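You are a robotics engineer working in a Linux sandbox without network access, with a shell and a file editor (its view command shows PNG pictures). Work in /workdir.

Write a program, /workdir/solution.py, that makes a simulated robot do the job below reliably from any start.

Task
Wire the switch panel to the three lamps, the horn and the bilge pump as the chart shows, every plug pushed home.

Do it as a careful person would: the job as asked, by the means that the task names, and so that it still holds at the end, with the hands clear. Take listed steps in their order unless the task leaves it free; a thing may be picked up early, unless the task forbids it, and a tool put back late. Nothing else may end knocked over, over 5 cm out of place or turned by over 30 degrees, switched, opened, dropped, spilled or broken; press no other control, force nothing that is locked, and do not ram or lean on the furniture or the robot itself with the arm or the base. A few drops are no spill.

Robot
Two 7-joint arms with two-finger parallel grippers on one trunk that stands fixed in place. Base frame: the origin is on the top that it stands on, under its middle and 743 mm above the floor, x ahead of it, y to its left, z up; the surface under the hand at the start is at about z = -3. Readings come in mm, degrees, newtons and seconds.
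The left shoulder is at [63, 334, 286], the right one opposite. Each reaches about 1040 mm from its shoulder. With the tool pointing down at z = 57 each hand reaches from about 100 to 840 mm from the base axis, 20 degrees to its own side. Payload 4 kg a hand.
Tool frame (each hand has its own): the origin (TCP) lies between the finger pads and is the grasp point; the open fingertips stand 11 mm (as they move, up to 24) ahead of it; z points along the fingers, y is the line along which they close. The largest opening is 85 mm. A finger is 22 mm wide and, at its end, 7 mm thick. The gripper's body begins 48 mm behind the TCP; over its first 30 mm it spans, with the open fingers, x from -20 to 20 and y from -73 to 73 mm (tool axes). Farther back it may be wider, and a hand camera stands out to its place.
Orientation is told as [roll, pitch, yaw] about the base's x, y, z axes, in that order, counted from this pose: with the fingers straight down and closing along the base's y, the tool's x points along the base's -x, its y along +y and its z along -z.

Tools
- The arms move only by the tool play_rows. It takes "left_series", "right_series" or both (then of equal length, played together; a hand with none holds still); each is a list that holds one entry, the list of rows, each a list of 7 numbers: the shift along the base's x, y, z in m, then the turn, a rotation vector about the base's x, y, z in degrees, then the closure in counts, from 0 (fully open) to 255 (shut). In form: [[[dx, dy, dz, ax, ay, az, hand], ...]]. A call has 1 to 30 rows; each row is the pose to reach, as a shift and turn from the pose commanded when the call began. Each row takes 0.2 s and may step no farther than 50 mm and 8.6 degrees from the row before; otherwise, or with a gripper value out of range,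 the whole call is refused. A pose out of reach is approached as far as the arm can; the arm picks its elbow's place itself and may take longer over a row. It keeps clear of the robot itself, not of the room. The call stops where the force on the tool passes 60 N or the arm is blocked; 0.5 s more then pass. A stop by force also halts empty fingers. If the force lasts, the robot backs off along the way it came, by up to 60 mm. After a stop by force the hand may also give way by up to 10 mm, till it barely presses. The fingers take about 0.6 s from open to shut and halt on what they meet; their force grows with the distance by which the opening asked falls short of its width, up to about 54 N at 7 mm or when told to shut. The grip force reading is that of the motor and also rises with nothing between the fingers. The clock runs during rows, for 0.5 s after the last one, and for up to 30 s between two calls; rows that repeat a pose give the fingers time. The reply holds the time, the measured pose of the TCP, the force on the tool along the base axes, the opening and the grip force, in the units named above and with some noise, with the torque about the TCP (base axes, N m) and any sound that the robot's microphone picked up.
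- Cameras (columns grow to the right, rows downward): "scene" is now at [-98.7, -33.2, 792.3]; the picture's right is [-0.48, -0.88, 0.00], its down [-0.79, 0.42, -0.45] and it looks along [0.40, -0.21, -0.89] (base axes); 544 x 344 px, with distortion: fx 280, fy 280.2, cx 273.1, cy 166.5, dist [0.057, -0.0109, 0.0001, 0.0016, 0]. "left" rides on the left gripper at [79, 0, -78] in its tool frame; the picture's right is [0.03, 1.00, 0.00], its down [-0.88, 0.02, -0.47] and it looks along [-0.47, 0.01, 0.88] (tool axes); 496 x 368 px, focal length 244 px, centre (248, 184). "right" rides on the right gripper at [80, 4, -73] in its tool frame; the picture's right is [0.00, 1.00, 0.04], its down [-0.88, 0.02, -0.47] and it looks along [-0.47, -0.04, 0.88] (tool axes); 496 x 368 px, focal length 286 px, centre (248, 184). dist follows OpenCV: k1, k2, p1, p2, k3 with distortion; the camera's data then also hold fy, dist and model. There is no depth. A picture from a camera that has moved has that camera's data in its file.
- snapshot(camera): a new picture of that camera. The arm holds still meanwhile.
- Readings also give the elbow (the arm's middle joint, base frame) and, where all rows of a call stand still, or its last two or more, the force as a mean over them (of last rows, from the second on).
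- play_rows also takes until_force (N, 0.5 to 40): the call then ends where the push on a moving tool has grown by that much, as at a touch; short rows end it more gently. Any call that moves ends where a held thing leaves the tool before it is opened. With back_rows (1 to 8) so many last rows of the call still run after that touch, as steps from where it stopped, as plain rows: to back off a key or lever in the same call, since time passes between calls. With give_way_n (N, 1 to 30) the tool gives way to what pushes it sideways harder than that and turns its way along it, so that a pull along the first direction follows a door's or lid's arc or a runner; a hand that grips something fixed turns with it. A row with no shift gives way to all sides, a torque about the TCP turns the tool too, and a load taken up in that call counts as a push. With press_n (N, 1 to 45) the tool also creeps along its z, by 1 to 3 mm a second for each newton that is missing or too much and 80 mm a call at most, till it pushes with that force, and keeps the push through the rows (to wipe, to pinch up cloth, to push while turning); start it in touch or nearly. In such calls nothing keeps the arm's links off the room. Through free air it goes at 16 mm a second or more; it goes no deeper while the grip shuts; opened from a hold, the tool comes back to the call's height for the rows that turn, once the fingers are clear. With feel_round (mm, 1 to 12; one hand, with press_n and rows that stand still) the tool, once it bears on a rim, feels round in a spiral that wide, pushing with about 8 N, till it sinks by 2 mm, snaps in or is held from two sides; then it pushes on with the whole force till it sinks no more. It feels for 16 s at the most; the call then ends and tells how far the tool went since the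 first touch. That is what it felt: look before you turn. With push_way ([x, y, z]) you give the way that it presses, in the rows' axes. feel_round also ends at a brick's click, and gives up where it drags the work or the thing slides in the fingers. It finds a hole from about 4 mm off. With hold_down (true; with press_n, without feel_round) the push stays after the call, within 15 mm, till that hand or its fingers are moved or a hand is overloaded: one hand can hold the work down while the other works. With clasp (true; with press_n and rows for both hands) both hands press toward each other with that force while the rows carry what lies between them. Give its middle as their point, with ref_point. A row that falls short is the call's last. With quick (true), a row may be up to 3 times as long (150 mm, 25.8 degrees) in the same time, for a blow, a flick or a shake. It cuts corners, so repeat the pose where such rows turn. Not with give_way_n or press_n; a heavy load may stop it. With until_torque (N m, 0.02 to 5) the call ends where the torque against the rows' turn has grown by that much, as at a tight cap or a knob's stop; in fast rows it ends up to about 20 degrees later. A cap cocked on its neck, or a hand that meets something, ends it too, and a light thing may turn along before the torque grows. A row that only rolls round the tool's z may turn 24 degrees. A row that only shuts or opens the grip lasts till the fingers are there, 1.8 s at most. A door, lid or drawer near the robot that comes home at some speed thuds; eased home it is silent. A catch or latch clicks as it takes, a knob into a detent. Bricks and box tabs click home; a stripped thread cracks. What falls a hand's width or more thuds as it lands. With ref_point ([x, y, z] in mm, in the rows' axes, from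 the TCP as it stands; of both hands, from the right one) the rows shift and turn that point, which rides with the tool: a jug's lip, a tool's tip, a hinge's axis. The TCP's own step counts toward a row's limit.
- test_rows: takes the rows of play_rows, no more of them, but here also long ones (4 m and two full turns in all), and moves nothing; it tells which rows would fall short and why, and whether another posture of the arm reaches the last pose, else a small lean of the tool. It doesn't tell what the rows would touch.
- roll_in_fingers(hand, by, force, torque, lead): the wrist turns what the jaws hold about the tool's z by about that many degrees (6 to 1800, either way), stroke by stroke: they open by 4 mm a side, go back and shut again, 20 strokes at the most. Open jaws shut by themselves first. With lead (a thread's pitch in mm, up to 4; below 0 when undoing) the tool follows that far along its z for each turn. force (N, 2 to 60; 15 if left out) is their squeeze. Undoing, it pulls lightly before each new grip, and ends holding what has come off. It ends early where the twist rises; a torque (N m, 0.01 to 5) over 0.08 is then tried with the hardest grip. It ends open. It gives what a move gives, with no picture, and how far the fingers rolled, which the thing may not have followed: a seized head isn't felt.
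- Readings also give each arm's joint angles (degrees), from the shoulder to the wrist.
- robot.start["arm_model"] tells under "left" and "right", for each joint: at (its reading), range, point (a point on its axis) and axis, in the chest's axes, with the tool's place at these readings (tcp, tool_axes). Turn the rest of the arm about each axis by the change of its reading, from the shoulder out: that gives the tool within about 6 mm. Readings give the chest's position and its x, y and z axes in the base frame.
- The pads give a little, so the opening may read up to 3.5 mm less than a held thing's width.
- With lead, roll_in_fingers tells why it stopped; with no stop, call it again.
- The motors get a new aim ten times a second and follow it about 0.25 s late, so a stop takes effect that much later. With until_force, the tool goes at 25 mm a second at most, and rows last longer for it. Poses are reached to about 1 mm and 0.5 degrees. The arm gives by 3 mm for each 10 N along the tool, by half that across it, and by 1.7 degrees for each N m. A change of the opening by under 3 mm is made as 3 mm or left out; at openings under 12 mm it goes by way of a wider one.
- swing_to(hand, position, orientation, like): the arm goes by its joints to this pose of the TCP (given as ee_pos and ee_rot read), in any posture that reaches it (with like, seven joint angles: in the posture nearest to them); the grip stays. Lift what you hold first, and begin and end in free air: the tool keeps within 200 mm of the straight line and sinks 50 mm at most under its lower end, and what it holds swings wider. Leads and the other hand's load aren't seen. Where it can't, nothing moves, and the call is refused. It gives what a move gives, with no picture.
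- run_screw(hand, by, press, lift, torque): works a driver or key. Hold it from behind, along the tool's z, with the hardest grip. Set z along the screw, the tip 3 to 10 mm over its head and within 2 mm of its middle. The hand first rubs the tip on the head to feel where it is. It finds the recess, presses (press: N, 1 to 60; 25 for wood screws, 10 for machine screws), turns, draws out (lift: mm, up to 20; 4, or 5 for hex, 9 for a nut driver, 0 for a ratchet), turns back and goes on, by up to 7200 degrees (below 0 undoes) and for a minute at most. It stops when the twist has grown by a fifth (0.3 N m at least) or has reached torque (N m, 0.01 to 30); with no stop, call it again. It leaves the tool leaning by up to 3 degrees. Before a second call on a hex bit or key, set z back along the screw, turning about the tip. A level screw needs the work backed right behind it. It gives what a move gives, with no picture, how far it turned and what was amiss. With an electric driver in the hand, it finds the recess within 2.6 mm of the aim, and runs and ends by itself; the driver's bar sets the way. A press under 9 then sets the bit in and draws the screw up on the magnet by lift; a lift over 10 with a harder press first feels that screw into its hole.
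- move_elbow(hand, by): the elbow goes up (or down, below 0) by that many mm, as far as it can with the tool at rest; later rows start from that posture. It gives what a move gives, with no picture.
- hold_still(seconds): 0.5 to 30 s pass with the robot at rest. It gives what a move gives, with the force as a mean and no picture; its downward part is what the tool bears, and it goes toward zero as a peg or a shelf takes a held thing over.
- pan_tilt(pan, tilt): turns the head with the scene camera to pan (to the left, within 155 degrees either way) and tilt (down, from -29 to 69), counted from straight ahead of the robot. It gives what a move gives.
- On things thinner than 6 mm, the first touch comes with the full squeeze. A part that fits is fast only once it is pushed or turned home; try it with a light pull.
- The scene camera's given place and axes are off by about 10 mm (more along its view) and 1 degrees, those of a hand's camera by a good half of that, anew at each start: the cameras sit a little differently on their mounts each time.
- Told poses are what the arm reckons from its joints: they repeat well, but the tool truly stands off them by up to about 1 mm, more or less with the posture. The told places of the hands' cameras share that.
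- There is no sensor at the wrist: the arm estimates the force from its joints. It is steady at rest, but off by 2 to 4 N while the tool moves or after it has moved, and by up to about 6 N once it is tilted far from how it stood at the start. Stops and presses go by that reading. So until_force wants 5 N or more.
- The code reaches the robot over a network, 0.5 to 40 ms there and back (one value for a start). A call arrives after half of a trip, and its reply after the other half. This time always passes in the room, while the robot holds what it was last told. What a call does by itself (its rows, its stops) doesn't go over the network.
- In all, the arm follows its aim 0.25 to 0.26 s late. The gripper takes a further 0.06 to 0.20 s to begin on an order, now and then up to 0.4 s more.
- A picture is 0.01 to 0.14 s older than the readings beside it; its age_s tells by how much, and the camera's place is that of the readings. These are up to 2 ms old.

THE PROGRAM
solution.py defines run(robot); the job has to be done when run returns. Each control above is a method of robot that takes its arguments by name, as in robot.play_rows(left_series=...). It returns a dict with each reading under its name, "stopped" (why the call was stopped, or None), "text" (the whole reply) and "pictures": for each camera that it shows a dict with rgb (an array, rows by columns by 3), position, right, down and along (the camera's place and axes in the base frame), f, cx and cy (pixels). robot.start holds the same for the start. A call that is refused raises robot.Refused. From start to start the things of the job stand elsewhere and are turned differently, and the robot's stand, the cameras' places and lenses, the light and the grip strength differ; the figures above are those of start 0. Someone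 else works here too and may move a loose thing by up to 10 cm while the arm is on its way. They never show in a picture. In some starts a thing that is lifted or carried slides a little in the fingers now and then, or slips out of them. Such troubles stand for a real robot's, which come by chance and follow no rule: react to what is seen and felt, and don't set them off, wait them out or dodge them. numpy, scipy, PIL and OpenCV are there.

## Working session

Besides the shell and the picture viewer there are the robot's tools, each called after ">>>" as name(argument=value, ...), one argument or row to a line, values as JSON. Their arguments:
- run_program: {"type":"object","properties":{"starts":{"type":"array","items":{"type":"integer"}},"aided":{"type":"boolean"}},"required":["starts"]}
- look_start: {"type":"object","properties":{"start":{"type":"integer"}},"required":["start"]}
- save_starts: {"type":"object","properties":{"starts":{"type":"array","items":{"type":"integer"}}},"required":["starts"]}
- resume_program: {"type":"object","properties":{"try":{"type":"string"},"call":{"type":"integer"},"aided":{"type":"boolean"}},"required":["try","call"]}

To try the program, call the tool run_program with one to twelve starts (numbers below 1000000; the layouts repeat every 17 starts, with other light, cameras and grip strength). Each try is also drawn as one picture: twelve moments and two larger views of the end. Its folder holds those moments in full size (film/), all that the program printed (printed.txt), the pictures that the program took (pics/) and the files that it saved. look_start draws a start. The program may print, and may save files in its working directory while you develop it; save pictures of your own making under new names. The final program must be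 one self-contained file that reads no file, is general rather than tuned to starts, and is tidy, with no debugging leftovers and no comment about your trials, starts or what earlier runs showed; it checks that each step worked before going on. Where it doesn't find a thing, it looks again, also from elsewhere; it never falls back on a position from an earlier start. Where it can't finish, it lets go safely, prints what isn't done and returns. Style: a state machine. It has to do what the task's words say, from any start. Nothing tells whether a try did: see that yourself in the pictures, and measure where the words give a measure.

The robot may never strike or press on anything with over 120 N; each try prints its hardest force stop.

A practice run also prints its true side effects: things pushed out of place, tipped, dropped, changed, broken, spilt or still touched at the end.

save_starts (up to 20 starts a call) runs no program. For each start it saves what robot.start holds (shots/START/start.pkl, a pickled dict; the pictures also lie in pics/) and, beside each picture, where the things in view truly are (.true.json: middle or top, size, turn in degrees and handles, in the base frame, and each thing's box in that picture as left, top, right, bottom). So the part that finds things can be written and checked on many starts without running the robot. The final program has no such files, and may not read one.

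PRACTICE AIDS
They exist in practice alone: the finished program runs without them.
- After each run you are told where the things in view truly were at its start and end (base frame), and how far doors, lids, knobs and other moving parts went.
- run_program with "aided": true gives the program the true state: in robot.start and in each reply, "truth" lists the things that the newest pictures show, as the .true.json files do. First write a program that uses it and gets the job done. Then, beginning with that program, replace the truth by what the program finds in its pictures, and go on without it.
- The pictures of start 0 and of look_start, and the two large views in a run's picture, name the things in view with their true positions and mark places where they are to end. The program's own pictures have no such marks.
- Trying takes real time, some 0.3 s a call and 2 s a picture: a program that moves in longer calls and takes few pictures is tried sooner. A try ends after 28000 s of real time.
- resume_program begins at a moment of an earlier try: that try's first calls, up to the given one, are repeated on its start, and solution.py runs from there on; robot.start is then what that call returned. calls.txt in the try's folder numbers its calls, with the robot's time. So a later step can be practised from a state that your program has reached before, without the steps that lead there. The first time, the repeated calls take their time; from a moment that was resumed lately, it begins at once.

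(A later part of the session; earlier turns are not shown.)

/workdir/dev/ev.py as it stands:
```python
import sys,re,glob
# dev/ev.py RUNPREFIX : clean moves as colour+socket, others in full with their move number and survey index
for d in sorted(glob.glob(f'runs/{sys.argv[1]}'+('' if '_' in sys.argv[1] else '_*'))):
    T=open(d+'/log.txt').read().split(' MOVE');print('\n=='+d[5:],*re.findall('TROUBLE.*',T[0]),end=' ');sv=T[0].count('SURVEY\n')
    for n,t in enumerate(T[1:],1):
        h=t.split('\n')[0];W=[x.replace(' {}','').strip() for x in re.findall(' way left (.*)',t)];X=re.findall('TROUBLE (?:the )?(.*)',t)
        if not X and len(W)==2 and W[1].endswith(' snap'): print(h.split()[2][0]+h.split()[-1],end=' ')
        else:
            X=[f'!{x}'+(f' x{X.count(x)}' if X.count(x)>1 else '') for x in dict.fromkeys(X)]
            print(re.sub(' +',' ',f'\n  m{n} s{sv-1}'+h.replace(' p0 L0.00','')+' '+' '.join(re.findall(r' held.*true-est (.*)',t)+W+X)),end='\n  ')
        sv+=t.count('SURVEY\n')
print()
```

```bash
cd /workdir && cat src/70_job.py
```

```text
# ---------------------------------------------------------------------------- the job

MOST_SETBACKS, MOST_SURVEYS = 25, 60
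MOST_SETBACKS, MOST_SURVEYS = 10, 32  # DEBUG
TRAVEL_HEIGHT, CARRY_HEIGHT, CLEAR_OF_CORDS, STAND_OFF = 115.0, 66.0, 160.0, 17.0
# A plug's way home while its pin is just clear of the face, and once it has sunk into the hole.
PIN_CLEAR, PIN_SUNK = 13.0, 6.5
# Views of the panel that fix the board and a hand's camera: heading from the board's, roll, pitch, distance.
PANEL_VIEWS = ((0, 0, -15, 195), (35, 0, -15, 190), (-35, 0, -15, 190), (0, -25, -15, 195), (0, 25, -15, 195),
               (0, 0, -30, 230))
# Views of the table before the board, and more for when a plug is not found: x, y, pitch.
TABLE_VIEWS = ((-150, -210, 5), (-150, -40, 25), (-150, 130, 5), (-150, 300, 25))
MORE_VIEWS = ((-170, -330, 25), (-260, -120, 25), (-260, 45, 35), (-260, 210, 25), (-170, 420, 15))


class State(enum.Enum):
    LOCATE = enum.auto()
    CALIBRATE = enum.auto()
    READ_CHART = enum.auto()
    SURVEY = enum.auto()
    GRASP = enum.auto()
    CARRY = enum.auto()
    FIND_HOLE = enum.auto()
    PUSH = enum.auto()
    RELEASE = enum.auto()
    LAY_DOWN = enum.auto()
    RECOVER = enum.auto()
    FINISH = enum.auto()
    END = enum.auto()


class Job:
    """The state machine: each state's method does its step, checks it and returns the next state."""

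    def __init__(self, robot):
        self.rig = Rig(robot)
        self.arms = [Arm(self.rig, hand) for hand in HANDS]
        self.workers, self.arm = [], None
        self.board, self.mounts, self.wiring = None, None, None
        self.snapped, self.filled = {}, {}
        self.tried, self.snagged = [], []
        self.planner, self.move, self.hold = None, None, None
        self.straight, self.idle_force = None, None
        self.setbacks, self.surveys, self.last_trouble = 0, 0, None

    def run(self):
        state = State.LOCATE
        while state is not State.END:
            log(state.name)  # DEBUG
            try:
                state = getattr(self, state.name.lower())()
            except Trouble as trouble:
                self.last_trouble = trouble
                log('TROUBLE', trouble)  # DEBUG
                self.setbacks += 1
                if state is State.FINISH:
                    state = State.END
                else:
                    state = State.RECOVER if self.setbacks <= MOST_SETBACKS else State.FINISH
        self.report()

    def report(self):
        unwired = [colour for colour in COLOURS if list(self.filled.values()).count(colour) < 2]
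        if unwired:
            print(f"Not wired: {', '.join(unwired)}. Last setback: {self.last_trouble}.")
        else:
            print("All five leads are wired.")

    # ---- helpers

    def height(self, above_table):
        return self.board.origin[2] + above_table

    def parking(self, arm):
        bearing, distance, height = (35, 340, 350) if arm in self.workers else (-12, 300, 430)
        return Pose(arm.shoulder * (1, 1, 0) + distance * along(bearing * arm.side) + height * UP, 0.0)

    def park(self, arm):
        """Take an arm aside, and back into its working posture if it has left that."""
        if arm in self.workers and arm.strained:
            if arm.position[2] < self.height(250):
                arm.move(arm.pose.at_height(self.height(300)))
            arm.swing(self.parking(arm))
        arm.travel(self.parking(arm), self.height(220))

    def take_turn(self, arm):
        """Give the table to this arm, parking the other one."""
        if self.arm not in (None, arm):
            self.park(self.arm)
        self.arm = arm

    def view_of(self, target, distance, heading, roll, pitch, off_axis):
        """A picture of a place in the board frame, from the hand whose turn it is."""
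        pose = self.arm.viewpoint(self.board.world(target), distance, self.board.heading + heading, roll, pitch,
                                  off_axis)
        far = np.linalg.norm(pose.position - self.arm.position) > 120
        self.arm.travel(pose, self.height(160 if far else 0), FULL_GAP)
        return self.arm.look()

    def sight(self, view, **options):
        return Sight(view.corrected(self.mounts[view.hand]), self.board, **options)

    def look_over_table(self, places):
        aside = 25 * (self.surveys % 3 - 1)
        places = places[::-1] if self.board.local(self.arm.position)[1] > 45 else places
        return [self.sight(self.view_of((x, y + aside, 0), 350, 0, 0, pitch, 17)) for x, y, pitch in places]

    def holding(self):
        return self.hold is not None and (self.move.grip.on_cord or self.arm.gap > self.move.grip.width / 3)

    def pose_for(self, plug, roll=0.0):
        grip = self.move.grip
        return carrying(plug, self.hold, roll, grip.pose.pitch - grip.plug.pitch)

    def home(self):
        return seat(self.board, self.move.grip.plug.colour, self.move.socket)

    def way_home(self):
        return self.home().position - self.arm.position - self.arm.axes @ self.hold

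    def press(self, limit, give):
        """Push inward step by step up to a force or the plug's snap, yielding sideways by `give` mm a newton."""
        inward = along(self.board.heading)
        for _ in range(20):
            force = self.arm.force - self.idle_force
            missing = limit + force @ inward
            if missing < 1 or "snap" in self.rig.sounds or self.way_home() @ inward < -8:
                break
            step = np.clip(missing / 5 + 1.5, 0, 4.5) * inward + give * (force - force @ inward * inward)
            if not self.arm.nudge(step / 2, step, toward=self.straight):
                break

    def draw_along(self, *poses, step=20.0):
        """Carry what is held through the poses, gently; False if its cord holds it back."""
        arrived = all(self.arm.move(pose, step=step, until_force=10) for pose in poses)
        if not self.holding():
            raise Trouble(f"the {self.move.grip.plug.colour} lead slipped out of the fingers")
        if not arrived:
            self.snagged.append(self.move.grip)
        return arrived

    def let_go(self, rise):
        """Open the fingers a little and draw them up out of the leads."""
        self.hold = None
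        self.arm.set_gap(max(self.arm.gap + 9, 14))
        self.arm.withdraw(rise)

    # ---- states

    def locate(self):
        """Find the board from the head, and put the arms that can work at it into their working posture."""
        for target in (None, (450, 0, 0), (400, -250, 0), (400, 250, 0), (650, -50, 0)):
            if target:
                self.rig.turn_head(np.array(target, float))
            self.board = find_board(self.rig.look_from_head(), self.rig.readings)
            if self.board:
                break
        else:
            for arm in self.arms:
                arm.go(self.parking(arm))
            raise Trouble("the board is not in view")
        self.workers = [arm for arm in reversed(self.arms) if self.board.local(arm.shoulder)[0] < 0]
        for arm in sorted(self.arms, key=lambda arm: -arm.side * arm.position[1]):
            self.park(arm)
        self.arm = None
        self.rig.turn_head(self.board.world((0, 45, 0)))
        self.board = replace(find_board(self.rig.look_from_head(), self.rig.readings) or self.board, scale=1.0)
        return State.CALIBRATE

    def calibrate(self):
        """Measure the sockets and the hand cameras' mounts from several views of the sockets."""
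        rough, sightings = self.board, []
        mounts = dict.fromkeys(HANDS, np.zeros(6))
        for arm in self.workers:
            self.take_turn(arm)
            devices = [y for y in (np.mean(DEVICE_SOCKETS[:3]), np.mean(DEVICE_SOCKETS[3:]))
                       if len(self.workers) == 1 or y * arm.side > 0]
            for y, (heading, roll, pitch, distance) in [(0, view) for view in PANEL_VIEWS] + [
                    (y, (0, 0, -15, 215)) for y in devices]:
                distance += 25 * (self.setbacks % 3)
                view = self.view_of((0, y, SOCKET_HEIGHT), distance, heading, roll, pitch, 32)
                pixels = (sight_sockets(view.corrected(mounts[arm.hand]), self.board, 22) if sightings
                          else first_sighting(view, rough))
                keep('socket', view=view, board=self.board); log(' sockets', list(pixels))  # DEBUG
                if pixels:
                    sightings.append((view, pixels))
                    self.board, mounts, miss = adjust(rough, sightings)
            if sum(view.hand == arm.hand for view, _ in sightings) < 4 or miss > 1.0:
                raise Trouble("the views of the sockets do not agree")
        self.mounts = mounts
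        log(' board', self.board.origin, self.board.heading, self.board.scale, miss, mounts)  # DEBUG
        return State.READ_CHART

    def read_chart(self):
        """Read which lead joins which two sockets."""
        self.take_turn(self.workers[-1 - self.setbacks % len(self.workers)])
        aside = (self.setbacks + 1) % 3 - 1
        views = [self.view_of((13, y + 20 * aside, BLOCK_TOP), 260, 0, 0, 0, 15) for y in (285, 0, -240)]
        views.append(self.view_of(CHART_NAMES + (0, 60 * aside - 30, 0), 370 + 10 * self.setbacks, 0, 0, -25, 21))
        *labels, chart = [view.corrected(self.mounts[view.hand]) for view in views]
        keep('chart', view=chart, labels=labels, board=self.board)  # DEBUG
        self.wiring = wiring_from(read_chart(chart, self.board), read_labels(labels, self.board))
        log(' wiring', self.wiring, DEBUG['likeness'].max(0).round(2).tolist())  # DEBUG
        return State.SURVEY

    def survey(self):
        """See which plugs are home and where the others lie, and choose the next move."""
        self.move = None
        self.surveys += 1
        sights = self.look_over_table(TABLE_VIEWS)
        self.filled = {socket: colour for socket, colour in self.snapped.items()
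                       if not is_missing(sights, seat(self.board, colour, socket))}
        if len(self.filled) == 2 * len(COLOURS) or self.surveys > MOST_SURVEYS:
            keep_survey(self, sights)  # DEBUG
            return State.FINISH
        seated = [seat(self.board, colour, socket) for socket, colour in self.filled.items()]
        survey = Survey(sights, self.board, seated)
        if len(survey.plugs + seated) < 2 * len(COLOURS):
            survey = Survey(sights + self.look_over_table(MORE_VIEWS), self.board, seated)
        keep_survey(self, survey.sights)  # DEBUG
        self.planner = Planner(survey, self.workers, self.wiring, self.filled, self.tried, self.snagged)
        self.move = self.planner.next_move(self.arm)
        if self.move is None:
            self.take_turn(self.workers[self.surveys % len(self.workers)])
            raise Trouble("no loose plug can be taken")
        log_move(self)  # DEBUG
        return State.GRASP

    def grasp(self):
        """Look again from close above, then take the plug or cord."""
        grip, arm = self.move.grip, self.move.grip.arm
        self.take_turn(arm)
        arm.travel(grip.pose.shifted(-HOVER * grip.pose.axes[:, 2]), self.height(TRAVEL_HEIGHT), grip.gap)
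        arm.mind_elbow()
        sight = self.sight(arm.look(), hidden_value=0.0)
        keep('close', view=sight.view)  # DEBUG
        plug = (fit_cord(sight, grip.plug) if grip.on_cord
                else fit_plug([sight] + self.planner.survey.sights, self.board, grip.plug))
        log_fit(self, plug)  # DEBUG
        if plug.likeness < 0.5 or np.linalg.norm(plug.position - grip.plug.position) > 5:
            raise Trouble(f"the {plug.colour} lead is not where it was seen")
        pose = replace(grip.pose.shifted(plug.position - grip.plug.position), heading=plug.heading,
                       pitch=grip.pose.pitch + plug.pitch - grip.plug.pitch)
        grip = self.move.grip = replace(grip, plug=plug, pose=pose)
        arm.go(grip.pose.shifted(-(HOVER - 8) * grip.pose.axes[:, 2]))
        arm.move(grip.pose, step=5.0, until_force=7)
        if np.linalg.norm(arm.position - grip.pose.position) > 3:
            raise Trouble("the fingers met something on the way down")
        arm.set_gap(0)
        # A plug that lies on an edge is held across its diagonal, and a cord all but vanishes in the pads.
        if arm.gap > 1.5 * grip.width or arm.gap < 0.85 * grip.width and not grip.on_cord:
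            raise Trouble(f"the fingers closed to {arm.gap:.1f} mm, not on the {grip.plug.colour} lead alone")
        self.hold = (grip.plug.position - arm.position) @ arm.axes * (1, 0, 1) + SETTLING
        return State.LAY_DOWN if self.move.socket is None else State.CARRY

    def carry(self):
        """Bring the plug before its socket, over the other leads."""
        self.snapped.pop(self.move.socket, None)
        home = self.home()
        inward, start = along(home.heading), self.arm.pose
        roll = roll_at(self.arm, self.board, home, self.hold, self.pose_for(home).pitch)
        if roll is None:
            raise Trouble("the socket is out of reach with this hold")
        self.rig.sounds, self.straight, self.idle_force = "", start.axes, self.arm.force
        if np.linalg.norm(self.way_home()) < IN_SOCKET:
            return State.PUSH
        before = self.pose_for(home, roll).shifted(-STAND_OFF * inward)
        self.straight = before.axes
        height = self.height(CARRY_HEIGHT + GRIP_DEPTH)
        back = min(-75 - self.board.local(start.position)[0], 0) * inward
        way = [start.at_height(height), start.at_height(height).shifted(back),
               before.at_height(height).shifted(-45 * inward), before.at_height(height), before]
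        if not self.draw_along(*way):
            raise Trouble("the cord holds the plug back")
        log_held(self, self.sight(self.arm.look(), hidden_value=0.0))  # DEBUG
        return State.FIND_HOLE

    def find_hole(self):
        """Line the pin up, set it on the socket's rim and circle with it so that it settles in the middle."""
        arm, inward, left = self.arm, along(self.board.heading), along(self.board.heading + 90)
        for _ in range(3):
            miss = self.way_home() - PIN_CLEAR * inward
            if np.linalg.norm(np.cross(miss, inward)) < 0.3 and abs(miss @ inward) < 2:
                break
            arm.nudge(miss, toward=self.straight)
        self.idle_force = arm.force
        self.press(6, 0.0)
        arm.nudge(*[min(1.5 + angle / 300, 3.4) * along(angle)[:2] @ (left, UP) for angle in range(0, 860, 36)],
                  np.zeros(3))
        log(' way left', round(self.way_home() @ inward, 1), {})  # DEBUG
        return State.PUSH

    def push(self):
        """Push the plug till it snaps home: straight, then after feeling round, then leaning in case it lies askew."""
        arm, inward, straight = self.arm, along(self.board.heading), self.straight
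        for attempt, lean in enumerate((0, 0, -5, -10, 5)):
            outside = self.way_home() @ inward > PIN_SUNK
            if outside and attempt > 1 or not self.holding():
                break
            if attempt == 1:
                if not outside:
                    continue
                arm.feel_round(inward)
                log(' way left', 'felt', {})  # DEBUG
            self.straight = straight @ turn("y", lean)
            if attempt:
                arm.pivot(self.board.sockets()[self.move.socket], self.straight)
            self.press(46, 0.2)
            arm.relax()
            log(' way left', round(self.way_home() @ inward, 1), self.rig.sounds)  # DEBUG
            if "snap" in self.rig.sounds:
                log(' hole', -self.way_home() @ turn("z", self.board.heading))  # DEBUG
                return State.RELEASE
        raise Trouble(f"the {self.move.grip.plug.colour} plug did not snap home")

    def release(self):
        """Let go of the plug that is home."""
        self.snapped[self.move.socket] = self.filled[self.move.socket] = self.move.grip.plug.colour
        self.let_go(HOVER)
        return State.SURVEY

    def lay_down(self):
        """Leave what is held at a free place on the table."""
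        grip, start = self.move.grip, self.arm.pose
        place = self.pose_for(self.move.place).shifted(2 * UP)
        if grip.on_cord:
            way = [start.shifted(6 * UP), place.shifted(4 * UP)]
        else:
            height = self.height(CARRY_HEIGHT + GRIP_DEPTH)
            way = [start.at_height(height), place.at_height(height), place]
        arrived = self.draw_along(*way, step=20.0 if grip.on_cord else 2.5)
        self.tried.append(grip)
        self.let_go(HOVER if arrived else CLEAR_OF_CORDS)
        return State.SURVEY

    def recover(self):
        """Free the hand after a setback and take the job up again where it stands."""
        if self.mounts is None:
            return State.LOCATE
        if self.wiring is None:
            return State.READ_CHART
        if self.move and self.holding() and self.move.socket is not None:
            grip = self.move.grip
            held_back = bool(self.snagged) and self.snagged[-1] is grip
            self.move = replace(self.move, socket=None, place=grip.plug if held_back else self.planner.free_place(grip))
            back = min(-50 - self.board.local(self.arm.position)[0], 0) * along(self.board.heading)
            self.arm.move(self.arm.pose.shifted(back), step=5.0, until_force=40)
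            if self.move.place and self.holding():
                return State.LAY_DOWN
        if self.move:
            self.tried.append(self.move.grip)
        self.move = None
        if self.arm.asked_gap == 0 or self.arm.position[2] < self.height(70):
            self.let_go(CLEAR_OF_CORDS if self.hold is not None else HOVER)
        if self.arm.strained:
            self.park(self.arm)
        return State.SURVEY

    def finish(self):
        """Let go of anything held and take the hands clear."""
        if self.arm:
            if self.arm.asked_gap == 0:
                self.let_go(CLEAR_OF_CORDS)
            self.take_turn(None)
        return State.END


def run(robot):
    DEBUG['live'] = True  # DEBUG
    Job(robot).run()
```

```bash
cd /workdir && cat src/50_leads.py && cat dev/debug.py dev/replay.py dev/top.py
```

```text
# ---------------------------------------------------------------------------- the leads

# A plug at its nominal size. Its frame has its origin in the body's middle and x along the pin.
BODY_END, BODY_HALF, PIN_END, BOOT_END, CORD_RADIUS = 14.0, 7.7, 24.0, -25.0, 2.5
# For each colour, the range of its hue and the vividness at which it begins to count and counts in full.
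HUES = {"red": ((-16, 30), (0.2, 0.6)), "brown": ((-58, -16), (0.14, 0.34)), "yellow": ((-112, -58), (0.25, 0.75)),
        "green": ((-175, -115), (0.18, 0.5))}


class Sight:
    """A hand camera's view, sorted into maps of the leads' colours and of what is dark; NaN where hidden."""

    def __init__(self, view, board, hidden_value=np.nan):
        self.view = view
        rgb = cv2.GaussianBlur(view.rgb.astype(np.float32), (0, 0), 0.6)
        hidden = view.outline(gripper_solids(view.tcp, view.tool, view.gap, 0.5)[1:])
        on_board = view.outline([board.world(box((PLANK[0][0] - 1, 600), PLANK[1], PLANK[2])), *board.blocks()])
        table = view.outline([board.world(box((-300, -20), (-340, 430), (0,)))]) & ~hidden
        rgb /= np.median(rgb[table if table.sum() > 500 else ~hidden], axis=0)
        tint = tint_of(rgb)
        vividness = np.linalg.norm(tint, axis=-1) * ramp(rgb.max(axis=-1), 0.25, 0.45)
        hue = np.degrees(np.arctan2(tint[..., 1], tint[..., 0]))
        hue += 20 * np.minimum(vividness, 1) ** 2 * (np.abs(hue + 30) < 20)  # Brown is never as vivid as red.
        grey = rgb.mean(axis=-1)
        bare = ((vividness < 0.13) & (grey > 0.55) & ~hidden & ~on_board).astype(np.float32)
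        around = (cv2.blur(grey * bare, (45, 45)) + 1e-3) / (cv2.blur(bare, (45, 45)) + 1e-3)
        window = 2 * int(min(28 * view.focal[0] / (view.position[2] - board.origin[2]), 60)) + 1
        level = cv2.medianBlur(np.clip(160 * np.where(bare > 0, grey, around), 1, 255).astype(np.uint8), window)
        shade = grey * 160 / level
        maps = {colour: (low < hue) * (hue <= high) * ramp(vividness, *span)
                for colour, ((low, high), span) in HUES.items()}
        maps["white"] = ramp(shade, 1.09, 1.25) * ramp(vividness, 0.24, 0.12)
        taken = np.max([*maps.values(), 2 * cv2.blur(maps["white"] ** 2, (3, 3))], axis=0)
        maps["taken"] = np.where(on_board, np.nan, taken)
        maps["dark"] = ramp(shade, 0.7, 0.48) * ramp(vividness, 0.5, 0.25)
        self.maps = {name: np.where(hidden, hidden_value, image).astype(np.float32) for name, image in maps.items()}

    def at(self, name, points):
        return self.view.sample(self.maps[name], points, np.nan)


@dataclass
class Plug:
    colour: str
    position: np.ndarray
    heading: float
    pitch: float = 0.0
    likeness: float = 0.0

    @property
    def frame(self):
        return turn("ZY", self.heading, self.pitch)

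    def world(self, points):
        return self.position + points @ self.frame.T

    def solids(self, half):
        """The body, this wide to either side, and the line of its pin and boot, as generous convex solids."""
        return [self.world(box((-18, 18), (-half, half), (-half, half))), self.world(box((-36, 28), (-6, 6), (-6, 6)))]

    def surface(self):
        """Points on the body's edges and along the boot and the pin."""
        body = box(np.linspace(-BODY_END, BODY_END, 9), (-BODY_HALF, BODY_HALF), (-BODY_HALF, BODY_HALF))
        return self.world(np.vstack([body, box(np.linspace(BOOT_END, PIN_END, 13), (-3, 3), (0,))]))


def seat(board, colour, socket):
    """A plug as it stands when it is home in this socket."""
    return Plug(colour, board.sockets()[socket] - BODY_END * board.scale * along(board.heading), board.heading)


def is_missing(sights, plug):
    """Whether sights show the place of a plug and none of them shows its colour there."""
    top = plug.world(box((-8, -4, 0, 4, 8), (-3, 0, 3), (BODY_HALF,)))[None]
    return np.fmax.reduce([sight.at(plug.colour, top).mean() for sight in sights]) < 0.2


def plug_likeness(sights, colour, positions, frames, scale):
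    """How well a plug at each of these poses explains the sights that show it whole, from 0 to 1."""
    steps = np.linspace(-3.5, 3.5, 8)
    weights = -steps * np.exp(-steps ** 2 / 6)
    weights /= weights.clip(0).sum()
    rim = np.vstack([box((-10, -5, 0, 5, 10), (-BODY_HALF, BODY_HALF), (7,)), box((BODY_END,), (-4.5, 4.5), (7,)),
                     box((-BODY_END,), (-1.5, 1.5), (6,))])
    outward = np.where(np.abs(rim[:, :1]) == BODY_END, np.sign(rim) * (1, 0, 0), np.sign(rim) * (0, 1, 0))
    top, stub = box((-9, -3, 3, 9), (-4, 0, 4), (BODY_HALF,)), box((-28, -32), (-6.5, 0, 6.5), (1,))
    boot = box((-18.5, -20, -21.5), (-1, 1), (2,))
    total, count = np.zeros(len(positions)), np.zeros(len(positions))

    def at(sight, name, points):
        return sight.at(name, positions[:, None] + scale * points @ frames.transpose(0, 2, 1))

    for sight in sights:
        camera = ((sight.view.position - positions)[:, None] @ frames)[:, 0]
        edges = np.repeat(rim[None], len(positions), axis=0)
        if colour != "white":  # Only the top of a white plug stands out from the table.
            edges[:, :-2, 2] *= np.where(((camera[:, None] - rim) * outward).sum(axis=-1) > 0, -1, 1)[:, :-2]
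        across = (edges[:, :, None] + steps[:, None] * outward[:, None]).reshape(len(positions), -1, 3)
        contrast = at(sight, colour, across).reshape(len(positions), -1, len(steps)) @ weights
        cord = at(sight, colour, stub).reshape(-1, 2, 3).mean(axis=1)
        likeness = (0.4 * contrast.mean(axis=1) + 0.25 * at(sight, colour, top).mean(axis=1)
                    + 0.25 * at(sight, "dark", boot).mean(axis=1) + 0.1 * (cord.max(axis=1) - 2 * cord.min(axis=1)))
        weight = np.isfinite(likeness) / (camera ** 2).sum(axis=-1)
        total, count = total + weight * np.nan_to_num(likeness), count + weight
    return total / (count + 1e-12)


def fit_plug(sights, board, guess, steps=(2.0, 2.0, 2.0, 8.0, 6.0)):
    """The plug's pose near a guess; it lies flat on the table unless the sights show otherwise."""
    rest = board.origin[2] + BODY_HALF * board.scale

    def plug_at(p):
        return replace(guess, position=guess.position + turn("z", guess.heading) @ p[:3],
                       heading=guess.heading + p[3], pitch=guess.pitch + p[4])

    def score(p):
        plug = plug_at(p)
        lift, tilt = plug.position[2] - rest, abs(np.sin(np.radians(plug.pitch))) * BODY_END
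        return (plug_likeness(sights, plug.colour, plug.position[None], plug.frame[None], board.scale)[0]
                - 0.03 * np.tanh(abs(lift) / 3) - 0.03 * np.tanh(tilt / 3) - 0.05 * max(tilt - lift, 0))

    best, likeness = climb(score, np.zeros(5), steps, 4)
    return replace(plug_at(best), likeness=likeness)


def fit_cord(sight, guess):
    """A piece of cord, given in the form of a plug, shifted sideways to where a close sight shows it."""
    sides = np.arange(-9.0, 10.0)
    profile = np.nan_to_num(sight.at(guess.colour, guess.world(box((-6, 0, 6), sides, (0,))).reshape(3, -1, 3)))
    side = np.clip((profile * sides).sum() / (profile.sum() + 1), -4, 4)
    return replace(guess, position=guess.position + side * guess.frame[:, 1], likeness=min(profile.sum() / 6, 1))


class Survey:
    """What several sights show of the table before the board."""

    def __init__(self, sights, board, seated):
        self.sights, self.board = sights, board
        self.plugs = [plug for colour in COLOURS for plug in self.find_plugs(colour, seated)]

    def agreed(self, name, points, unseen=0.0, without=()):
        """The least value of a map among the nearer sights that show each point clear of the solids `without`."""
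        values = np.array([sight.at(name, points) for sight in self.sights])
        away = np.array([np.linalg.norm((points - sight.view.position)[..., :2], axis=-1) for sight in self.sights])
        values[away > np.where(np.isnan(values), np.inf, away).min(axis=0) + 190] = np.nan
        for sight, value in zip(self.sights, values) if len(without) else ():
            value[sight.view.sample(sight.view.outline(without).astype(np.float32), points) > 0.5] = np.nan
        return np.nan_to_num(np.fmin.reduce(values), nan=unseen)

    def layer(self, height, cell=2.0):
        return self.board.world(lattice((-14, 540, height), (-cell, 0, 0), (0, -cell, 0),
                                        int(380 / cell), int(1000 / cell)))

    def find_plugs(self, colour, seated):
        """The loose plugs of a colour; `seated` holds the plugs that are known to be in sockets."""
        known = [plug for plug in seated if plug.colour == colour]
        middles = []
        for height in BODY_HALF + np.array([0.0, 7.0, 15.0, 22.0, 29.0]) if len(known) < 2 else ():
            grid = self.layer(height)
            filled = cv2.blur(self.agreed(colour, grid + (BODY_HALF - 1) * UP), (5, 5))
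            middles += list(grid[filled > 0.7][::1 if height == BODY_HALF else 3])
        if not middles:
            return []
        middles = np.array(middles[::1 + len(middles) // 1000])
        headings = np.tile(np.arange(0.0, 360.0, 15.0), len(middles))
        middles = np.repeat(middles, 24, axis=0)
        scores = plug_likeness(self.sights, colour, middles, turn("z", headings), self.board.scale)
        scores -= 0.08 * (self.board.local(middles)[:, 2] > BODY_HALF + 1)
        found = []

        def unexplained(points):
            bodies = [plug.solids(BODY_HALF + 1)[0] for plug in known + found]
            return self.agreed(colour, points[None] + (BODY_HALF - 1) * UP, without=bodies)[0] > 0.4

        for _ in range(4):
            scores *= unexplained(middles)
            best = scores.argmax()
            if scores[best] < 0.4 or len(known + found) == 2:
                break
            scores[np.linalg.norm(middles - middles[best], axis=-1) < 10] = 0
            plug = max((fit_plug(self.sights, self.board, Plug(colour, middles[best], headings[best] + about))
                        for about in (0, 180)), key=lambda fit: fit.likeness)
            if plug.likeness > 0.55 and unexplained(plug.world(box((-8, 0, 8), (0,), (0,)))).sum() > 1:
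                found.append(plug)
        return found

import pickle as _pickle, time as _time, os as _os, dataclasses as _dc
np.set_printoptions(precision=1, suppress=True, linewidth=200)
DEBUG = {'n': 0, 'truth': None, 'pic': 0}
def log(*a):
    if DEBUG.get('live'):
        with open('log.txt', 'a') as f: print(*a, file=f)
    elif DEBUG.get('echo'): print(*a)
def plain(o):
    if _dc.is_dataclass(o): return {'__cls': type(o).__name__, **{k: plain(v) for k, v in vars(o).items()}}
    if isinstance(o, dict): return {k: plain(v) for k, v in o.items()}
    if isinstance(o, (list, tuple)): return type(o)(plain(v) for v in o)
    return o
def unplain(o):
    if isinstance(o, dict):
        d = {k: unplain(v) for k, v in o.items() if k != '__cls'}
        if '__cls' in o:
            c = globals()[o['__cls']]; x = c.__new__(c); x.__dict__.update(d); return x
        return d
    if isinstance(o, (list, tuple)): return type(o)(unplain(v) for v in o)
    return o
def keep(tag, **k):
    if DEBUG.get('live'):
        with open('kept.pkl', 'ab') as f: _pickle.dump(plain(dict(tag=tag, n=DEBUG['n'], truth=DEBUG['truth'], **k)), f)
def kept(run):
    out = []
    with open(f'{run}/kept.pkl', 'rb') as f:
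        while True:
            try: out.append(unplain(_pickle.load(f)))
            except (EOFError, _pickle.UnpicklingError): return out
def trace_call(control, a, r):
    DEBUG['n'] += 1
    if r.get('truth'): DEBUG['truth'] = r['truth']
    if 'clock' not in r: return
    h = a.get('hand') or ('left' if 'left_series' in a else 'right')
    extra = {k: v for k, v in r.items() if 'heard' in k or 'went' in k or 'reach' in k}
    log(f"   #{DEBUG['n']} t{r['clock']} {control[:5]} {h[0]}", r[h+'_ee_pos'], r[h+'_ee_rot'], 'F', r[h+'_contact_force'], 'g', r[h+'_finger_gap'],
        'q', ','.join(str(int(x)) for x in r[h+'_joint angles']), 'sw', int(swivel_of(h, r)),
        [k for k in a if 'series' not in k and control == 'play_rows'] or '', (r['stopped'] or '')[:110], extra or '')
def _P(b, p): return f"{p.colour[0]}({','.join(str(int(round(x))) for x in b.local(p.position))} h{wrap(p.heading-b.heading):.0f} p{p.pitch:.0f} L{p.likeness:.2f})"
def _true(p):
    T = [t for t in DEBUG['truth'] or [] if t['name'] == p.colour + ' plug']
    if not T: return ''
    t = min(T, key=lambda t: np.linalg.norm(t['centre'] - p.position))
    return f"true-est {(t['centre'] - p.position) @ turn('z', p.heading)} yaw {wrap(t['yaw'] + 90 - p.heading):.0f} tilt {t.get('tilt')}"
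def _M(b, m):
    g = m.grip
    return (f"{m.cost:.1f} {g.arm.hand[0]} {_P(b, g.plug)} w{g.width:.0f} a{(g.pose.position + 20 * g.pose.axes[:, 2] - g.plug.position) @ g.plug.frame[:, 0]:.0f} g{g.gap:.0f} r{g.pose.roll:.0f} p{g.pose.pitch:.0f} c{g.cost:.1f} -> "
            + (str(m.socket) if m.place is None else _P(b, m.place)))
def log_moves(pl, moves):
    log(' plugs', *[_P(pl.board, p) for p in pl.survey.plugs]); DEBUG['moves'] = moves
def log_move(job): log(' MOVE', _M(job.board, job.move))
def log_fit(job, p): log(' fit', _P(job.board, p), _true(p))
def log_held(job, sight):
    a = job.arm; p = Plug(job.move.grip.plug.colour, a.position + a.axes @ job.hold, job.board.heading)
    f = fit_plug([sight], job.board, p, (2.0, 0, 0, 0, 0))
    log(' held', job.hold, 'seen dx %.1f L%.2f' % ((f.position - p.position) @ p.frame[:, 0], f.likeness), _true(p))
    keep('held', view=sight.view, plug=p, board=job.board)
def _G(g): return replace(g, arm=g.arm.hand)
def keep_survey(job, sights):
    keep('survey', views=[s.view for s in sights], board=job.board, filled=job.filled, wiring=job.wiring, tried=[_G(g) for g in job.tried], snagged=[_G(g) for g in job.snagged],
         workers=[a.hand for a in job.workers], mounts=job.mounts, hand=job.arm.hand)
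import sys,pickle,time;sys.path.insert(0,'dev')
from sol import *
import sol
from types import SimpleNamespace as NS
_C={}
def planner(run,i,**over):
    if run not in _C: _C[run]=[k for k in kept('runs/'+run) if k['tag']=='survey']
    k={**_C[run][i],**over};b=k['board']
    rig=Rig(NS(start=pickle.load(open('shots/0/start.pkl','rb'))));arms=[Arm(rig,h) for h in k['workers']]
    O=[Sight(v,b) for v in k['views']]
    return Planner(Survey(O,b,[seat(b,c,s) for s,c in k['filled'].items()]),arms,k['wiring'],k['filled'],*[[replace(g,arm=next(a for a in arms if a.hand==g.arm)) for g in k.get(n,[])] for n in ('tried','snagged')]),k
if __name__=='__main__':
    for a in sys.argv[1:]:
        r,i=a.split(':');P,k=planner(r,int(i));t=time.time();P.next_move(P.arms[0]);print(a,'%.1fs'%(time.time()-t),sorted(k['filled']),len(P.survey.plugs))
        for m in sorted(DEBUG['moves'],key=lambda m:m.cost)[:2]:print('   ',sol._M(P.board,m))
import sys; sys.path.insert(0,'dev')
from sol import *
# dev/top.py RUN I,J,K [y0 y1] -> view/sv.png : top-down mosaics of surveys (1.5 mm/px)
K=[k for k in kept('runs/'+sys.argv[1]) if k['tag']=='survey'];y0,y1=map(int,sys.argv[3:5]) if len(sys.argv)>3 else (-330,420);I=[];c=1.25 if y1-y0<500 else 1.5
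for i in map(int,sys.argv[2].split(',')):
    k=K[i];b=k['board'];G=b.world(lattice((10,y1,8),(-c,0,0),(0,-c,0),int(400/c),int((y1-y0)/c)));best=np.full(G.shape[:2],1e9);im=np.zeros(G.shape,np.uint8)
    for v in k['views']:
        ok=v.sample((~v.outline(gripper_solids(v.tcp,v.tool,v.gap,2)[1:])).astype(np.float32),G)>0.99
        d=np.where(ok,np.linalg.norm((G-v.position)[...,:2],axis=-1),2e9);m=d<best;im[m]=v.sample(v.rgb,G)[m];best[m]=d[m]
    cv2.putText(im,f's{i}',(3,im.shape[0]-5),0,0.6,(0,0,255),2);im[:,-1]=0;I.append(im)
n=min(len(I),1500//I[0].shape[1]);I+=[0*I[0]]*(-len(I)%n)
cv2.imwrite('view/sv.png',np.vstack([np.hstack(I[j:j+n]) for j in range(0,len(I),n)])[...,::-1])
```

```bash
cd /workdir && cat src/20_arm.py | sed -n 120,339p; python3 dev/ev.py 021 | grep -v '^ *$' | cut -c1-400
```

```text
        return View.of(self.call("snapshot", camera="scene")["pictures"]["scene"])

    def turn_head(self, target):
        line = target - np.array(self.robot.start["pictures"]["scene"]["position"])
        tilt = np.degrees(np.arctan2(-line[2], np.linalg.norm(line[:2])))
        self.call("pan_tilt", pan=heading_of(line), tilt=float(min(tilt, 68.0)))


class Arm:
    """One arm with its gripper and hand camera."""

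    def __init__(self, rig, hand):
        self.rig, self.hand = rig, hand
        self.side = 1.0 if hand == "left" else -1.0
        self.shoulder = SHOULDERS[hand]
        self.asked_gap = FULL_GAP
        self.aim_position, self.aim_axes = self.position, self.axes
        self.pose = self.measured_pose()
        self.camera_place = (rig.robot.start["pictures"][hand]["position"] - self.position) @ self.axes

    def reading(self, name):
        return np.array(self.rig.readings[f"{self.hand}_{name}"], float)

    @property
    def position(self):
        return self.reading("ee_pos")

    @property
    def axes(self):
        return turn("xyz", *self.reading("ee_rot")) @ TOOL_DOWN

    @property
    def gap(self):
        return float(self.reading("finger_gap"))

    @property
    def force(self):
        return self.reading("contact_force")

    @property
    def flipped(self):
        return self.reading("joint angles")[5] < 0

    def measured_pose(self, near_heading=0.0):
        heading, roll, pitch = Rotation.from_matrix(self.axes @ TOOL_DOWN).as_euler("ZXY", degrees=True)
        return Pose(self.position, near_heading + float(wrap(heading - near_heading)), roll, pitch)

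    def wound(self, pose):
        """The same pose with its heading counted within the wrist's turning range."""
        middle = heading_of(pose.position - self.shoulder) - 25 * self.side
        return replace(pose, heading=middle + float(wrap(pose.heading - middle)))

    def reaches(self, pose):
        """Whether the wrist is in range and the hand and its camera clear the mast and both arm bases."""
        axes = pose.axes
        if not WRIST_RANGE[0] <= wrist_distance(self.hand, pose.position, axes) <= WRIST_RANGE[1]:
            return False
        rim = pose.position + np.array([(0, 50, -70), (0, -50, -70), (90, 0, -80), (55, 45, -165),
                                        (55, -45, -165), (-40, 0, -150)]) @ axes.T
        posts = np.array([SHOULDERS["left"][:2], SHOULDERS["right"][:2], (0.0, 0.0)])
        return np.linalg.norm(rim[:, None, :2] - posts, axis=-1).min() > 85

    def leaned(self, pose):
        """The pose's axes, leaned just enough about the TCP to keep the wrist in range."""
        axes = pose.axes
        for _ in range(45):
            distance = wrist_distance(self.hand, pose.position, axes)
            missing = np.clip(distance, *WRIST_RANGE) - distance
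            if abs(missing) < 0.2:
                break
            pivot = np.cross(pose.position - self.shoulder, axes[:, 2])
            angle = np.clip(missing / WRIST_TO_TCP, -0.02, 0.02)
            axes = Rotation.from_rotvec(pivot / np.linalg.norm(pivot) * angle).as_matrix() @ axes
        return axes

    def viewpoint(self, target, distance, heading, roll, pitch, off_axis):
        """A pose within reach, near these angles, whose camera sees `target` at `off_axis` from the tool's z."""
        sight = self.camera_place + distance * turn("y", -off_axis)[:, 2]
        changes = itertools.product((0, -20, 20, -40, 40), range(-42, 43, 6), range(-20, 21, 10))
        for change in sorted(changes, key=lambda change: np.linalg.norm(change)):
            angles = np.add((heading, roll, pitch), change)
            pose = Pose(target - tool_axes(*angles) @ sight, *angles)
            if self.reaches(pose):
                return pose
        raise Trouble(f"the {self.hand} hand cannot look at that place")

    def route(self, poses, step, turn_step=7.0):
        """Steps of at most one row each through the poses, as (pose, axes)."""
        steps, last, last_axes = [], self.pose, self.aim_axes
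        for pose in map(self.wound, poses):
            start = np.array([*last.position, last.heading, last.roll, last.pitch])
            change = np.array([*pose.position, pose.heading, pose.roll, pose.pitch]) - start
            count = int(np.ceil(max(np.linalg.norm(change[:3]) / step, np.linalg.norm(change[3:]) / turn_step, 1)))
            for share in np.arange(1, count + 1) / count:
                values = start + share * change
                last = Pose(values[:3], *values[3:])
                swing = Rotation.from_matrix(self.leaned(last) @ last_axes.T).as_rotvec(degrees=True)
                parts = max(int(np.ceil(np.linalg.norm(swing) / 8.2)), 1)
                before = steps[-1][0].position if steps else self.pose.position
                for part in np.arange(1, parts + 1) / parts:
                    axes = Rotation.from_rotvec(swing * part, degrees=True).as_matrix() @ last_axes
                    steps.append((replace(last, position=before + part * (last.position - before)), axes))
                last_axes = steps[-1][1]
        return steps

    def series(self, steps):
        counts = 255 if self.asked_gap <= 0 else int(np.clip(round((85.4 - self.asked_gap) / 0.336), 0, 255))
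        rows = [[*((pose.position - self.aim_position) / 1000).tolist(),
                 *Rotation.from_matrix(axes @ self.aim_axes.T).as_rotvec(degrees=True).tolist(), counts]
                for pose, axes in steps]
        return {self.hand + "_series": [rows]}

    def play(self, steps, **options):
        """Play up to 30 rows; True if the last one was reached with no stop."""
        reply = self.rig.call("play_rows", **self.series(steps), **options)
        self.pose, self.aim_axes = steps[-1]
        self.aim_position = self.pose.position
        if reply.get("stopped") or "out of reach" in reply["text"]:
            nearest = min(steps, key=lambda step: np.linalg.norm(step[0].position - self.position)
                          + angle_between(step[1], self.axes))[0]
            self.take_measured_pose(nearest.heading)
            return False
        return True

    def take_measured_pose(self, near_heading):
        self.pose, self.aim_position, self.aim_axes = self.measured_pose(near_heading), self.position, self.axes

    def move(self, *poses, gap=None, step=40.0, **options):
        """Go through the poses; True if the last one was reached."""
        self.asked_gap = self.asked_gap if gap is None else gap
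        steps, rows = self.route(poses, step), min(int(320 / step), 30)
        for first in range(0, len(steps), rows):
            if first:
                self.mind_elbow()
            if not self.play(steps[first:first + rows], **options):
                return False
        # Stops leave the robot's aim slightly off the one kept here; the readings pull it back.
        miss = self.position - self.aim_position
        share = 1.0 if np.linalg.norm(miss) > 3 and np.linalg.norm(self.force) < 5 else 0.35
        twist = Rotation.from_matrix(self.axes @ self.aim_axes.T).as_rotvec()
        self.aim_position = self.aim_position + share * miss
        self.aim_axes = Rotation.from_rotvec(share * twist).as_matrix() @ self.aim_axes
        return np.linalg.norm(miss) < 6

    def go(self, *poses, **options):
        if not self.move(*poses, **options):
            raise Trouble(f"the {self.hand} hand did not get there")

    def travel(self, pose, floor, gap=None):
        """Go to a pose through free air, no lower than `floor` on the way across."""
        self.mind_elbow()
        way = [end.at_height(floor) for end in (self.pose, pose) if end.position[2] < floor]
        self.go(*way, pose, gap=gap)

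    @property
    def strained(self):
        """Whether the arm has left the posture in which it reaches the whole table."""
        return not (self.flipped and 20 < swivel_of(self.hand, self.rig.readings) < 115)

    def mind_elbow(self):
        """Keep the elbow swung out, where all joints of the flipped wrist are far from their ends."""
        swivel = swivel_of(self.hand, self.rig.readings)
        if self.flipped and abs(swivel - ELBOW_OUT) > 16:
            _, top, _ = elbow_circle(self.position - WRIST_TO_TCP * self.axes[:, 2] - self.shoulder)
            by = top[2] * (along(ELBOW_OUT)[0] - along(swivel)[0])
            if abs(by) > 15 and swivel > 0:
                self.rig.call("move_elbow", hand=self.hand, by=float(by))

    def nudge(self, *shifts, toward=None):
        """Shift the aim through these offsets, turning it by what the tool's measured axes lack of `toward`."""
        lack = Rotation.from_matrix((self.axes if toward is None else toward) @ self.axes.T).as_rotvec(degrees=True)
        axes = Rotation.from_rotvec(np.clip(lack, -4.5, 4.5), degrees=True).as_matrix() @ self.aim_axes
        return self.play([(replace(self.pose, position=self.aim_position + shift), axes) for shift in shifts])

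    def pivot(self, point, axes):
        """Turn the tool about a point until it has these axes."""
        swing = Rotation.from_matrix(axes @ self.axes.T).as_rotvec()
        turns = Rotation.from_rotvec(np.linspace(0.25, 1, 4)[:, None] * swing).as_matrix()
        self.play([(replace(self.pose, position=point + part @ (self.aim_position - point)), part @ self.aim_axes)
                   for part in turns])

    def feel_round(self, way):
        """Press what is held this way and let it feel for a hole."""
        self.play([(replace(self.pose, position=self.aim_position), self.aim_axes)] * 11,
                  press_n=26, feel_round=7, push_way=way.tolist())
        self.take_measured_pose(self.pose.heading)

    def withdraw(self, distance):
        """Draw the fingers back along their length, giving way to any cord that has caught on them."""
        top = self.pose.shifted(-distance * self.axes[:, 2])
        for limit in (10, 10, 15, 25, 40):
            before = self.force
            if self.move(top, step=15.0, until_force=limit):
                return
            start = self.position
            self.move(self.pose.shifted(45 * along(heading_of(self.force - before))), step=15.0, until_force=15)
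            top = top.shifted(self.position - start + 25 * UP)
        raise Trouble(f"the {self.hand} hand is caught")

    def relax(self):
        """Bring the aim back to where the tool is, so that it presses no more."""
        pose = self.measured_pose(self.pose.heading)
        halfway = Rotation.from_matrix([self.aim_axes, self.axes]).mean().as_matrix()
        self.play([(replace(pose, position=(self.aim_position + self.position) / 2), halfway), (pose, self.axes)])

    def set_gap(self, gap):
        self.asked_gap = gap
        self.nudge(np.zeros(3), np.zeros(3))

    def swing(self, pose):
        """Go to a pose with the wrist flipped, so that it turns freely either way about plugs that point outward."""
        axes = pose.axes
        self.rig.call("swing_to", hand=self.hand, position=pose.position.tolist(),
                      orientation=Rotation.from_matrix(axes @ TOOL_DOWN).as_euler("xyz", degrees=True).tolist(),
                      like=joints_for(self.hand, pose.position, axes).tolist())
        self.take_measured_pose(self.wound(pose).heading)

    def look(self):
        picture = self.rig.call("snapshot", camera=self.hand)["pictures"][self.hand]
        return View.of(picture, hand=self.hand, tcp=self.position, tool=self.axes, gap=self.gap)
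==021_start170 w7 w2 b3 b8 
 m5 s4 4.9 r y(-116,305,3 h48) w7 a0 g21 r0 p0 c0.6 -> y(-231,306,3 h48) 
 m6 s5 5.1 r r(-177,200,2 h29) w7 a0 g21 r0 p0 c0.6 -> r(-262,232,2 h29) 
  r5 
 m8 s7 0.3 l g(-183,107,2 h34) w7 a0 g21 r0 p0 c0.6 -> g(-299,11,2 h34) 
 m9 s8 -5.5 l r(-124,234,8 h-56 p0 L0.90) w15 a-4 g29 r0 p0 c0.5 -> 0 8.6 5.5 1.9 snap
  g9 g4 y1 y6 
==021_start171 r5 r0 w7 w2 b3 b8 y1 y6 
 m9 s8 5.1 l g(-171,42,2 h19) w7 a0 g21 r0 p0 c0.5 -> g(-256,41,2 h19) 
 m10 s9 5.0 l g(-179,77,2 h-26) w7 a0 g21 r0 p0 c0.6 -> g(-250,51,2 h-26) 
 m11 s10 4.9 l g(-252,51,2 h-26) w7 a0 g21 r0 p0 c0.5 -> g(-303,32,2 h-26) 
 m12 s11 5.1 l g(-286,26,2 h-14) w7 a0 g21 r0 p0 c0.6 -> g(-259,-122,2 h-14) 
 m13 s12 4.8 l g(-242,-146,8 h-3 p0 L0.88) w16 a-15 g27 r0 p0 c1.9 -> g(-198,-284,8 h-3) 
  g4 g9 
==021_start172 r0 
 m2 s1 -1.7 l r(-76,187,8 h27 p0 L0.89) w15 a-4 g25 r0 p0 c1.1 -> r(-174,204,8 h27) 
  r5 b3 b8 y1 y6 g9 
 m9 s8 1.3 l w(-125,-216,2 h11) w7 a0 g21 r0 p0 c0.6 -> w(-168,-203,2 h11) 
 m10 s9 1.4 l w(-214,-177,2 h-79) w7 a0 g21 r0 p0 c0.6 -> w(-319,-145,2 h-79) 
 m11 s10 -5.3 l g(-218,-88,8 h99 p0 L0.89) w15 a-4 g29 r0 p0 c0.7 -> 4 7.1 3.8 0.0 snap
  w2 
 m13 s12 6.7 l w(-139,33,3 h9) w7 a0 g21 r0 p0 c0.6 -> w(-216,56,3 h9) 
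 m14 s13 10.4 l w(-195,3,2 h55) w7 a0 g21 r0 p0 c3.6 -> w(-270,-1,2 h55) 
 m15 s14 12.7 l w(-105,25,8 h-27) w7 a0 g21 r0 p0 c6.6 -> w(-195,20,8 h-27) 
 m16 s15 16.3 l w(-179,29,2 h15) w7 a0 g18 r0 p0 c9.7 -> w(-259,24,2 h15) 
 m17 s16 20.7 l w(-188,-67,2 h-57) w7 a0 g21 r0 p0 c12.6 -> w(-275,-41,2 h-57) 
  w7 
==021_start173 b3 b8 g9 
 m4 s3 -4.7 r g(-162,-61,13 h79 p0 L0.88) w16 a-0 g27 r0 p5 c1.3 -> 4 8.3 -3.2 -4.5 -4.3 -1.8 !green plug did not snap home
  r0 r5 y6 
 m8 s7 -0.0 r y(-69,172,2 h0) w7 a0 g21 r0 p0 c0.7 -> y(-80,261,2 h0) 
 m9 s8 -4.8 r g(-71,-210,8 h24 p0 L0.78) w16 a-4 g30 r0 p0 c1.2 -> 4 !cord holds the plug back
 m10 s9 0.8 r y(-127,240,2 h18) w7 a-0 g16 r0 p-5 c1.5 -> y(-217,244,2 h18) 
 m11 s10 0.6 r y(-59,230,8 h-2 p0 L0.84) w16 a-4 g30 r0 p0 c0.6 -> 1 !cord holds the plug back
 m12 s11 -0.3 r y(-146,208,2 h24) w7 a0 g21 r0 p0 c0.6 -> y(-236,212,2 h24) 
 m13 s12 1.1 l y(-133,220,2 h24) w7 a-0 g18 r0 p-5 c2.2 -> y(-219,193,2 h24) 
 m14 s13 -1.8 l y(-79,234,8 h14 p-1 L0.78) w16 a-4 g30 r0 p-1 c4.2 -> 1 !cord holds the plug back
 m15 s14 -0.2 l y(-190,198,2 h-66) w7 a0 g21 r0 p0 c0.5 -> y(-276,172,2 h-66) 
 m16 s15 -0.0 l g(-126,-220,2 h12) w7 a-0 g18 r0 p0 c0.8 -> g(-192,-159,2 h12) 
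 m17 s16 -0.9 l g(-196,-202,2 h70) w7 a0 g21 r0 p0 c0.7 -> g(-237,-122,2 h70) 
 m18 s17 -1.0 l g(-220,-143,2 h-85) w7 a0 g21 r0 p0 c0.7 -> g(-280,-141,2 h-85) 
  g4 
 m20 s19 3.1 l y(-136,247,2 h36) w7 a0 g16 r0 p5 c4.6 -> y(-208,193,2 h36) 
 m21 s20 3.4 r y(-171,184,2 h-14) w7 a0 g21 r0 p0 c4.2 -> y(-261,188,2 h-14) 
 m22 s21 1.0 r y(-146,280,8 h81 p0 L0.81) w16 a0 g30 r0 p0 c7.0 -> 1 7.5 0.9 snap !no loose plug can be taken x7
==021_start175 y1 y6 b3 b8 g9 
 m6 s5 -4.8 r g(-136,-47,8 h68 p2 L0.73) w15 a-4 g29 r0 p2 c1.2 -> 4 9.9 9.6 felt 1.6 snap
 m7 s6 5.1 r r(-153,206,2 h5) w7 a0 g21 r0 p0 c0.6 -> r(-250,231,2 h5) 
 m8 s7 4.9 r r(-157,143,2 h22) w7 a0 g21 r0 p0 c0.6 -> r(-237,136,2 h22) 
  r0 r5 
 m11 s10 6.1 r w(-159,-125,3 h-27) w7 a0 g21 r0 p0 c0.6 -> w(-246,-3,3 h-27) 
 m12 s11 8.6 l w(-175,-110,11 h-58) w7 a0 g21 r0 p0 c4.3 -> w(-230,-115,11 h-58) 
  w2 
 m14 s13 11.5 l w(-179,-114,2 h-62) w7 a0 g21 r0 p0 c5.2 -> w(-233,-100,2 h-62) 
  w7 
==021_start181 y1 y6 w7 
 m4 s3 -1.4 l w(-129,-94,10 h-93 p0 L0.90) w15 a8 g27 r0 p0 c1.6 -> w(-214,68,8 h-45) 
  w2 g9 g4 b3 b8 r0 
 m11 s10 8.6 r r(-101,55,2 h-89) w7 a0 g16 r0 p5 c1.3 -> r(-129,76,2 h-89) 
 m12 s11 6.7 r r(-67,150,8 h43 p0 L0.88) w15 a-4 g29 r0 p0 c0.7 -> 0 3.5 1.0 snap !no loose plug can be taken x11
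==021_start182 
 m1 s0 1.5 r b(-116,-188,8 h5 p0 L0.91) w15 a-4 g27 r0 p0 c0.7 -> 3 !fingers met something on the way down
  b3 b8 r5 
 m5 s4 -2.1 l g(-58,78,8 h-15 p0 L0.88) w15 a-4 g29 r0 p0 c0.6 -> g(-134,-12,8 h-15) 
  r0 g9 
 m8 s7 -1.5 r w(-36,-118,8 h11 p0 L0.90) w15 a-4 g25 r0 p0 c1.4 -> w(-86,-332,8 h11) !fingers met something on the way down
 m9 s8 -1.6 r w(-40,-87,8 h5 p0 L0.91) w15 a-10 g27 r0 p-5 c1.3 -> w(-126,36,8 h5) 
  w2 w7 g4 
 m13 s12 5.5 r y(-136,246,2 h9) w7 a0 g21 r0 p0 c0.7 -> y(-276,192,2 h9) 
  y1 y6 
==021_start183 r0 r5 b3 b8 g9 y1 
 m7 s6 -2.1 r w(-43,-92,7 h29 p0 L0.90) w15 a-4 g29 r0 p0 c0.5 -> w(-86,-4,8 h29) 
  g4 
 m9 s8 4.5 r w(-71,-19,10 h45 p8 L0.87) w15 a2 g25 r0 p13 c1.4 -> w(-102,4,8 h45) 
 m10 s9 6.5 r w(-103,2,9 h70 p4 L0.91) w15 a-4 g29 r0 p4 c0.5 -> 7 6.1 2.7 -0.6 snap
 m11 s10 1.0 r w(-93,-118,15 h-82 p21 L0.84) w15 a-4 g29 r0 p21 c1.0 -> 2 7.2 1.0 snap !no loose plug can be taken x11
==021_start185 r5 r0 y1 y6 w7 w2 b3 b8 
 m9 s8 6.2 l g(-153,15,2 h15) w7 a0 g21 r0 p0 c0.5 -> g(-268,14,2 h15) 
 m10 s9 4.9 l g(-175,71,2 h-9) w7 a0 g21 r0 p0 c0.6 -> g(-236,49,2 h-9) 
  g9 g4 
==021_start186 b3 b8 g9 g4 y1 y6 
 m7 s6 4.8 l r(-155,129,2 h18) w7 a0 g21 r0 p0 c0.6 -> r(-230,88,2 h18) 
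  r0 
 m9 s8 5.4 l w(-173,-166,2 h37) w7 a0 g21 r0 p0 c0.6 -> w(-261,-148,2 h37) 
 m10 s9 5.2 l w(-214,-104,2 h-22) w7 a0 g21 r0 p0 c0.6 -> w(-267,-132,2 h-22) 
 m11 s10 5.1 l w(-260,-131,2 h-20) w7 a0 g21 r0 p0 c0.6 -> w(-312,-159,2 h-20) 
  w7 w2 
 m14 s13 0.1 l r(-168,51,2 h-36) w7 a-0 g18 r0 p0 c0.7 -> r(-256,69,2 h-36) 
  r0 r5 
```

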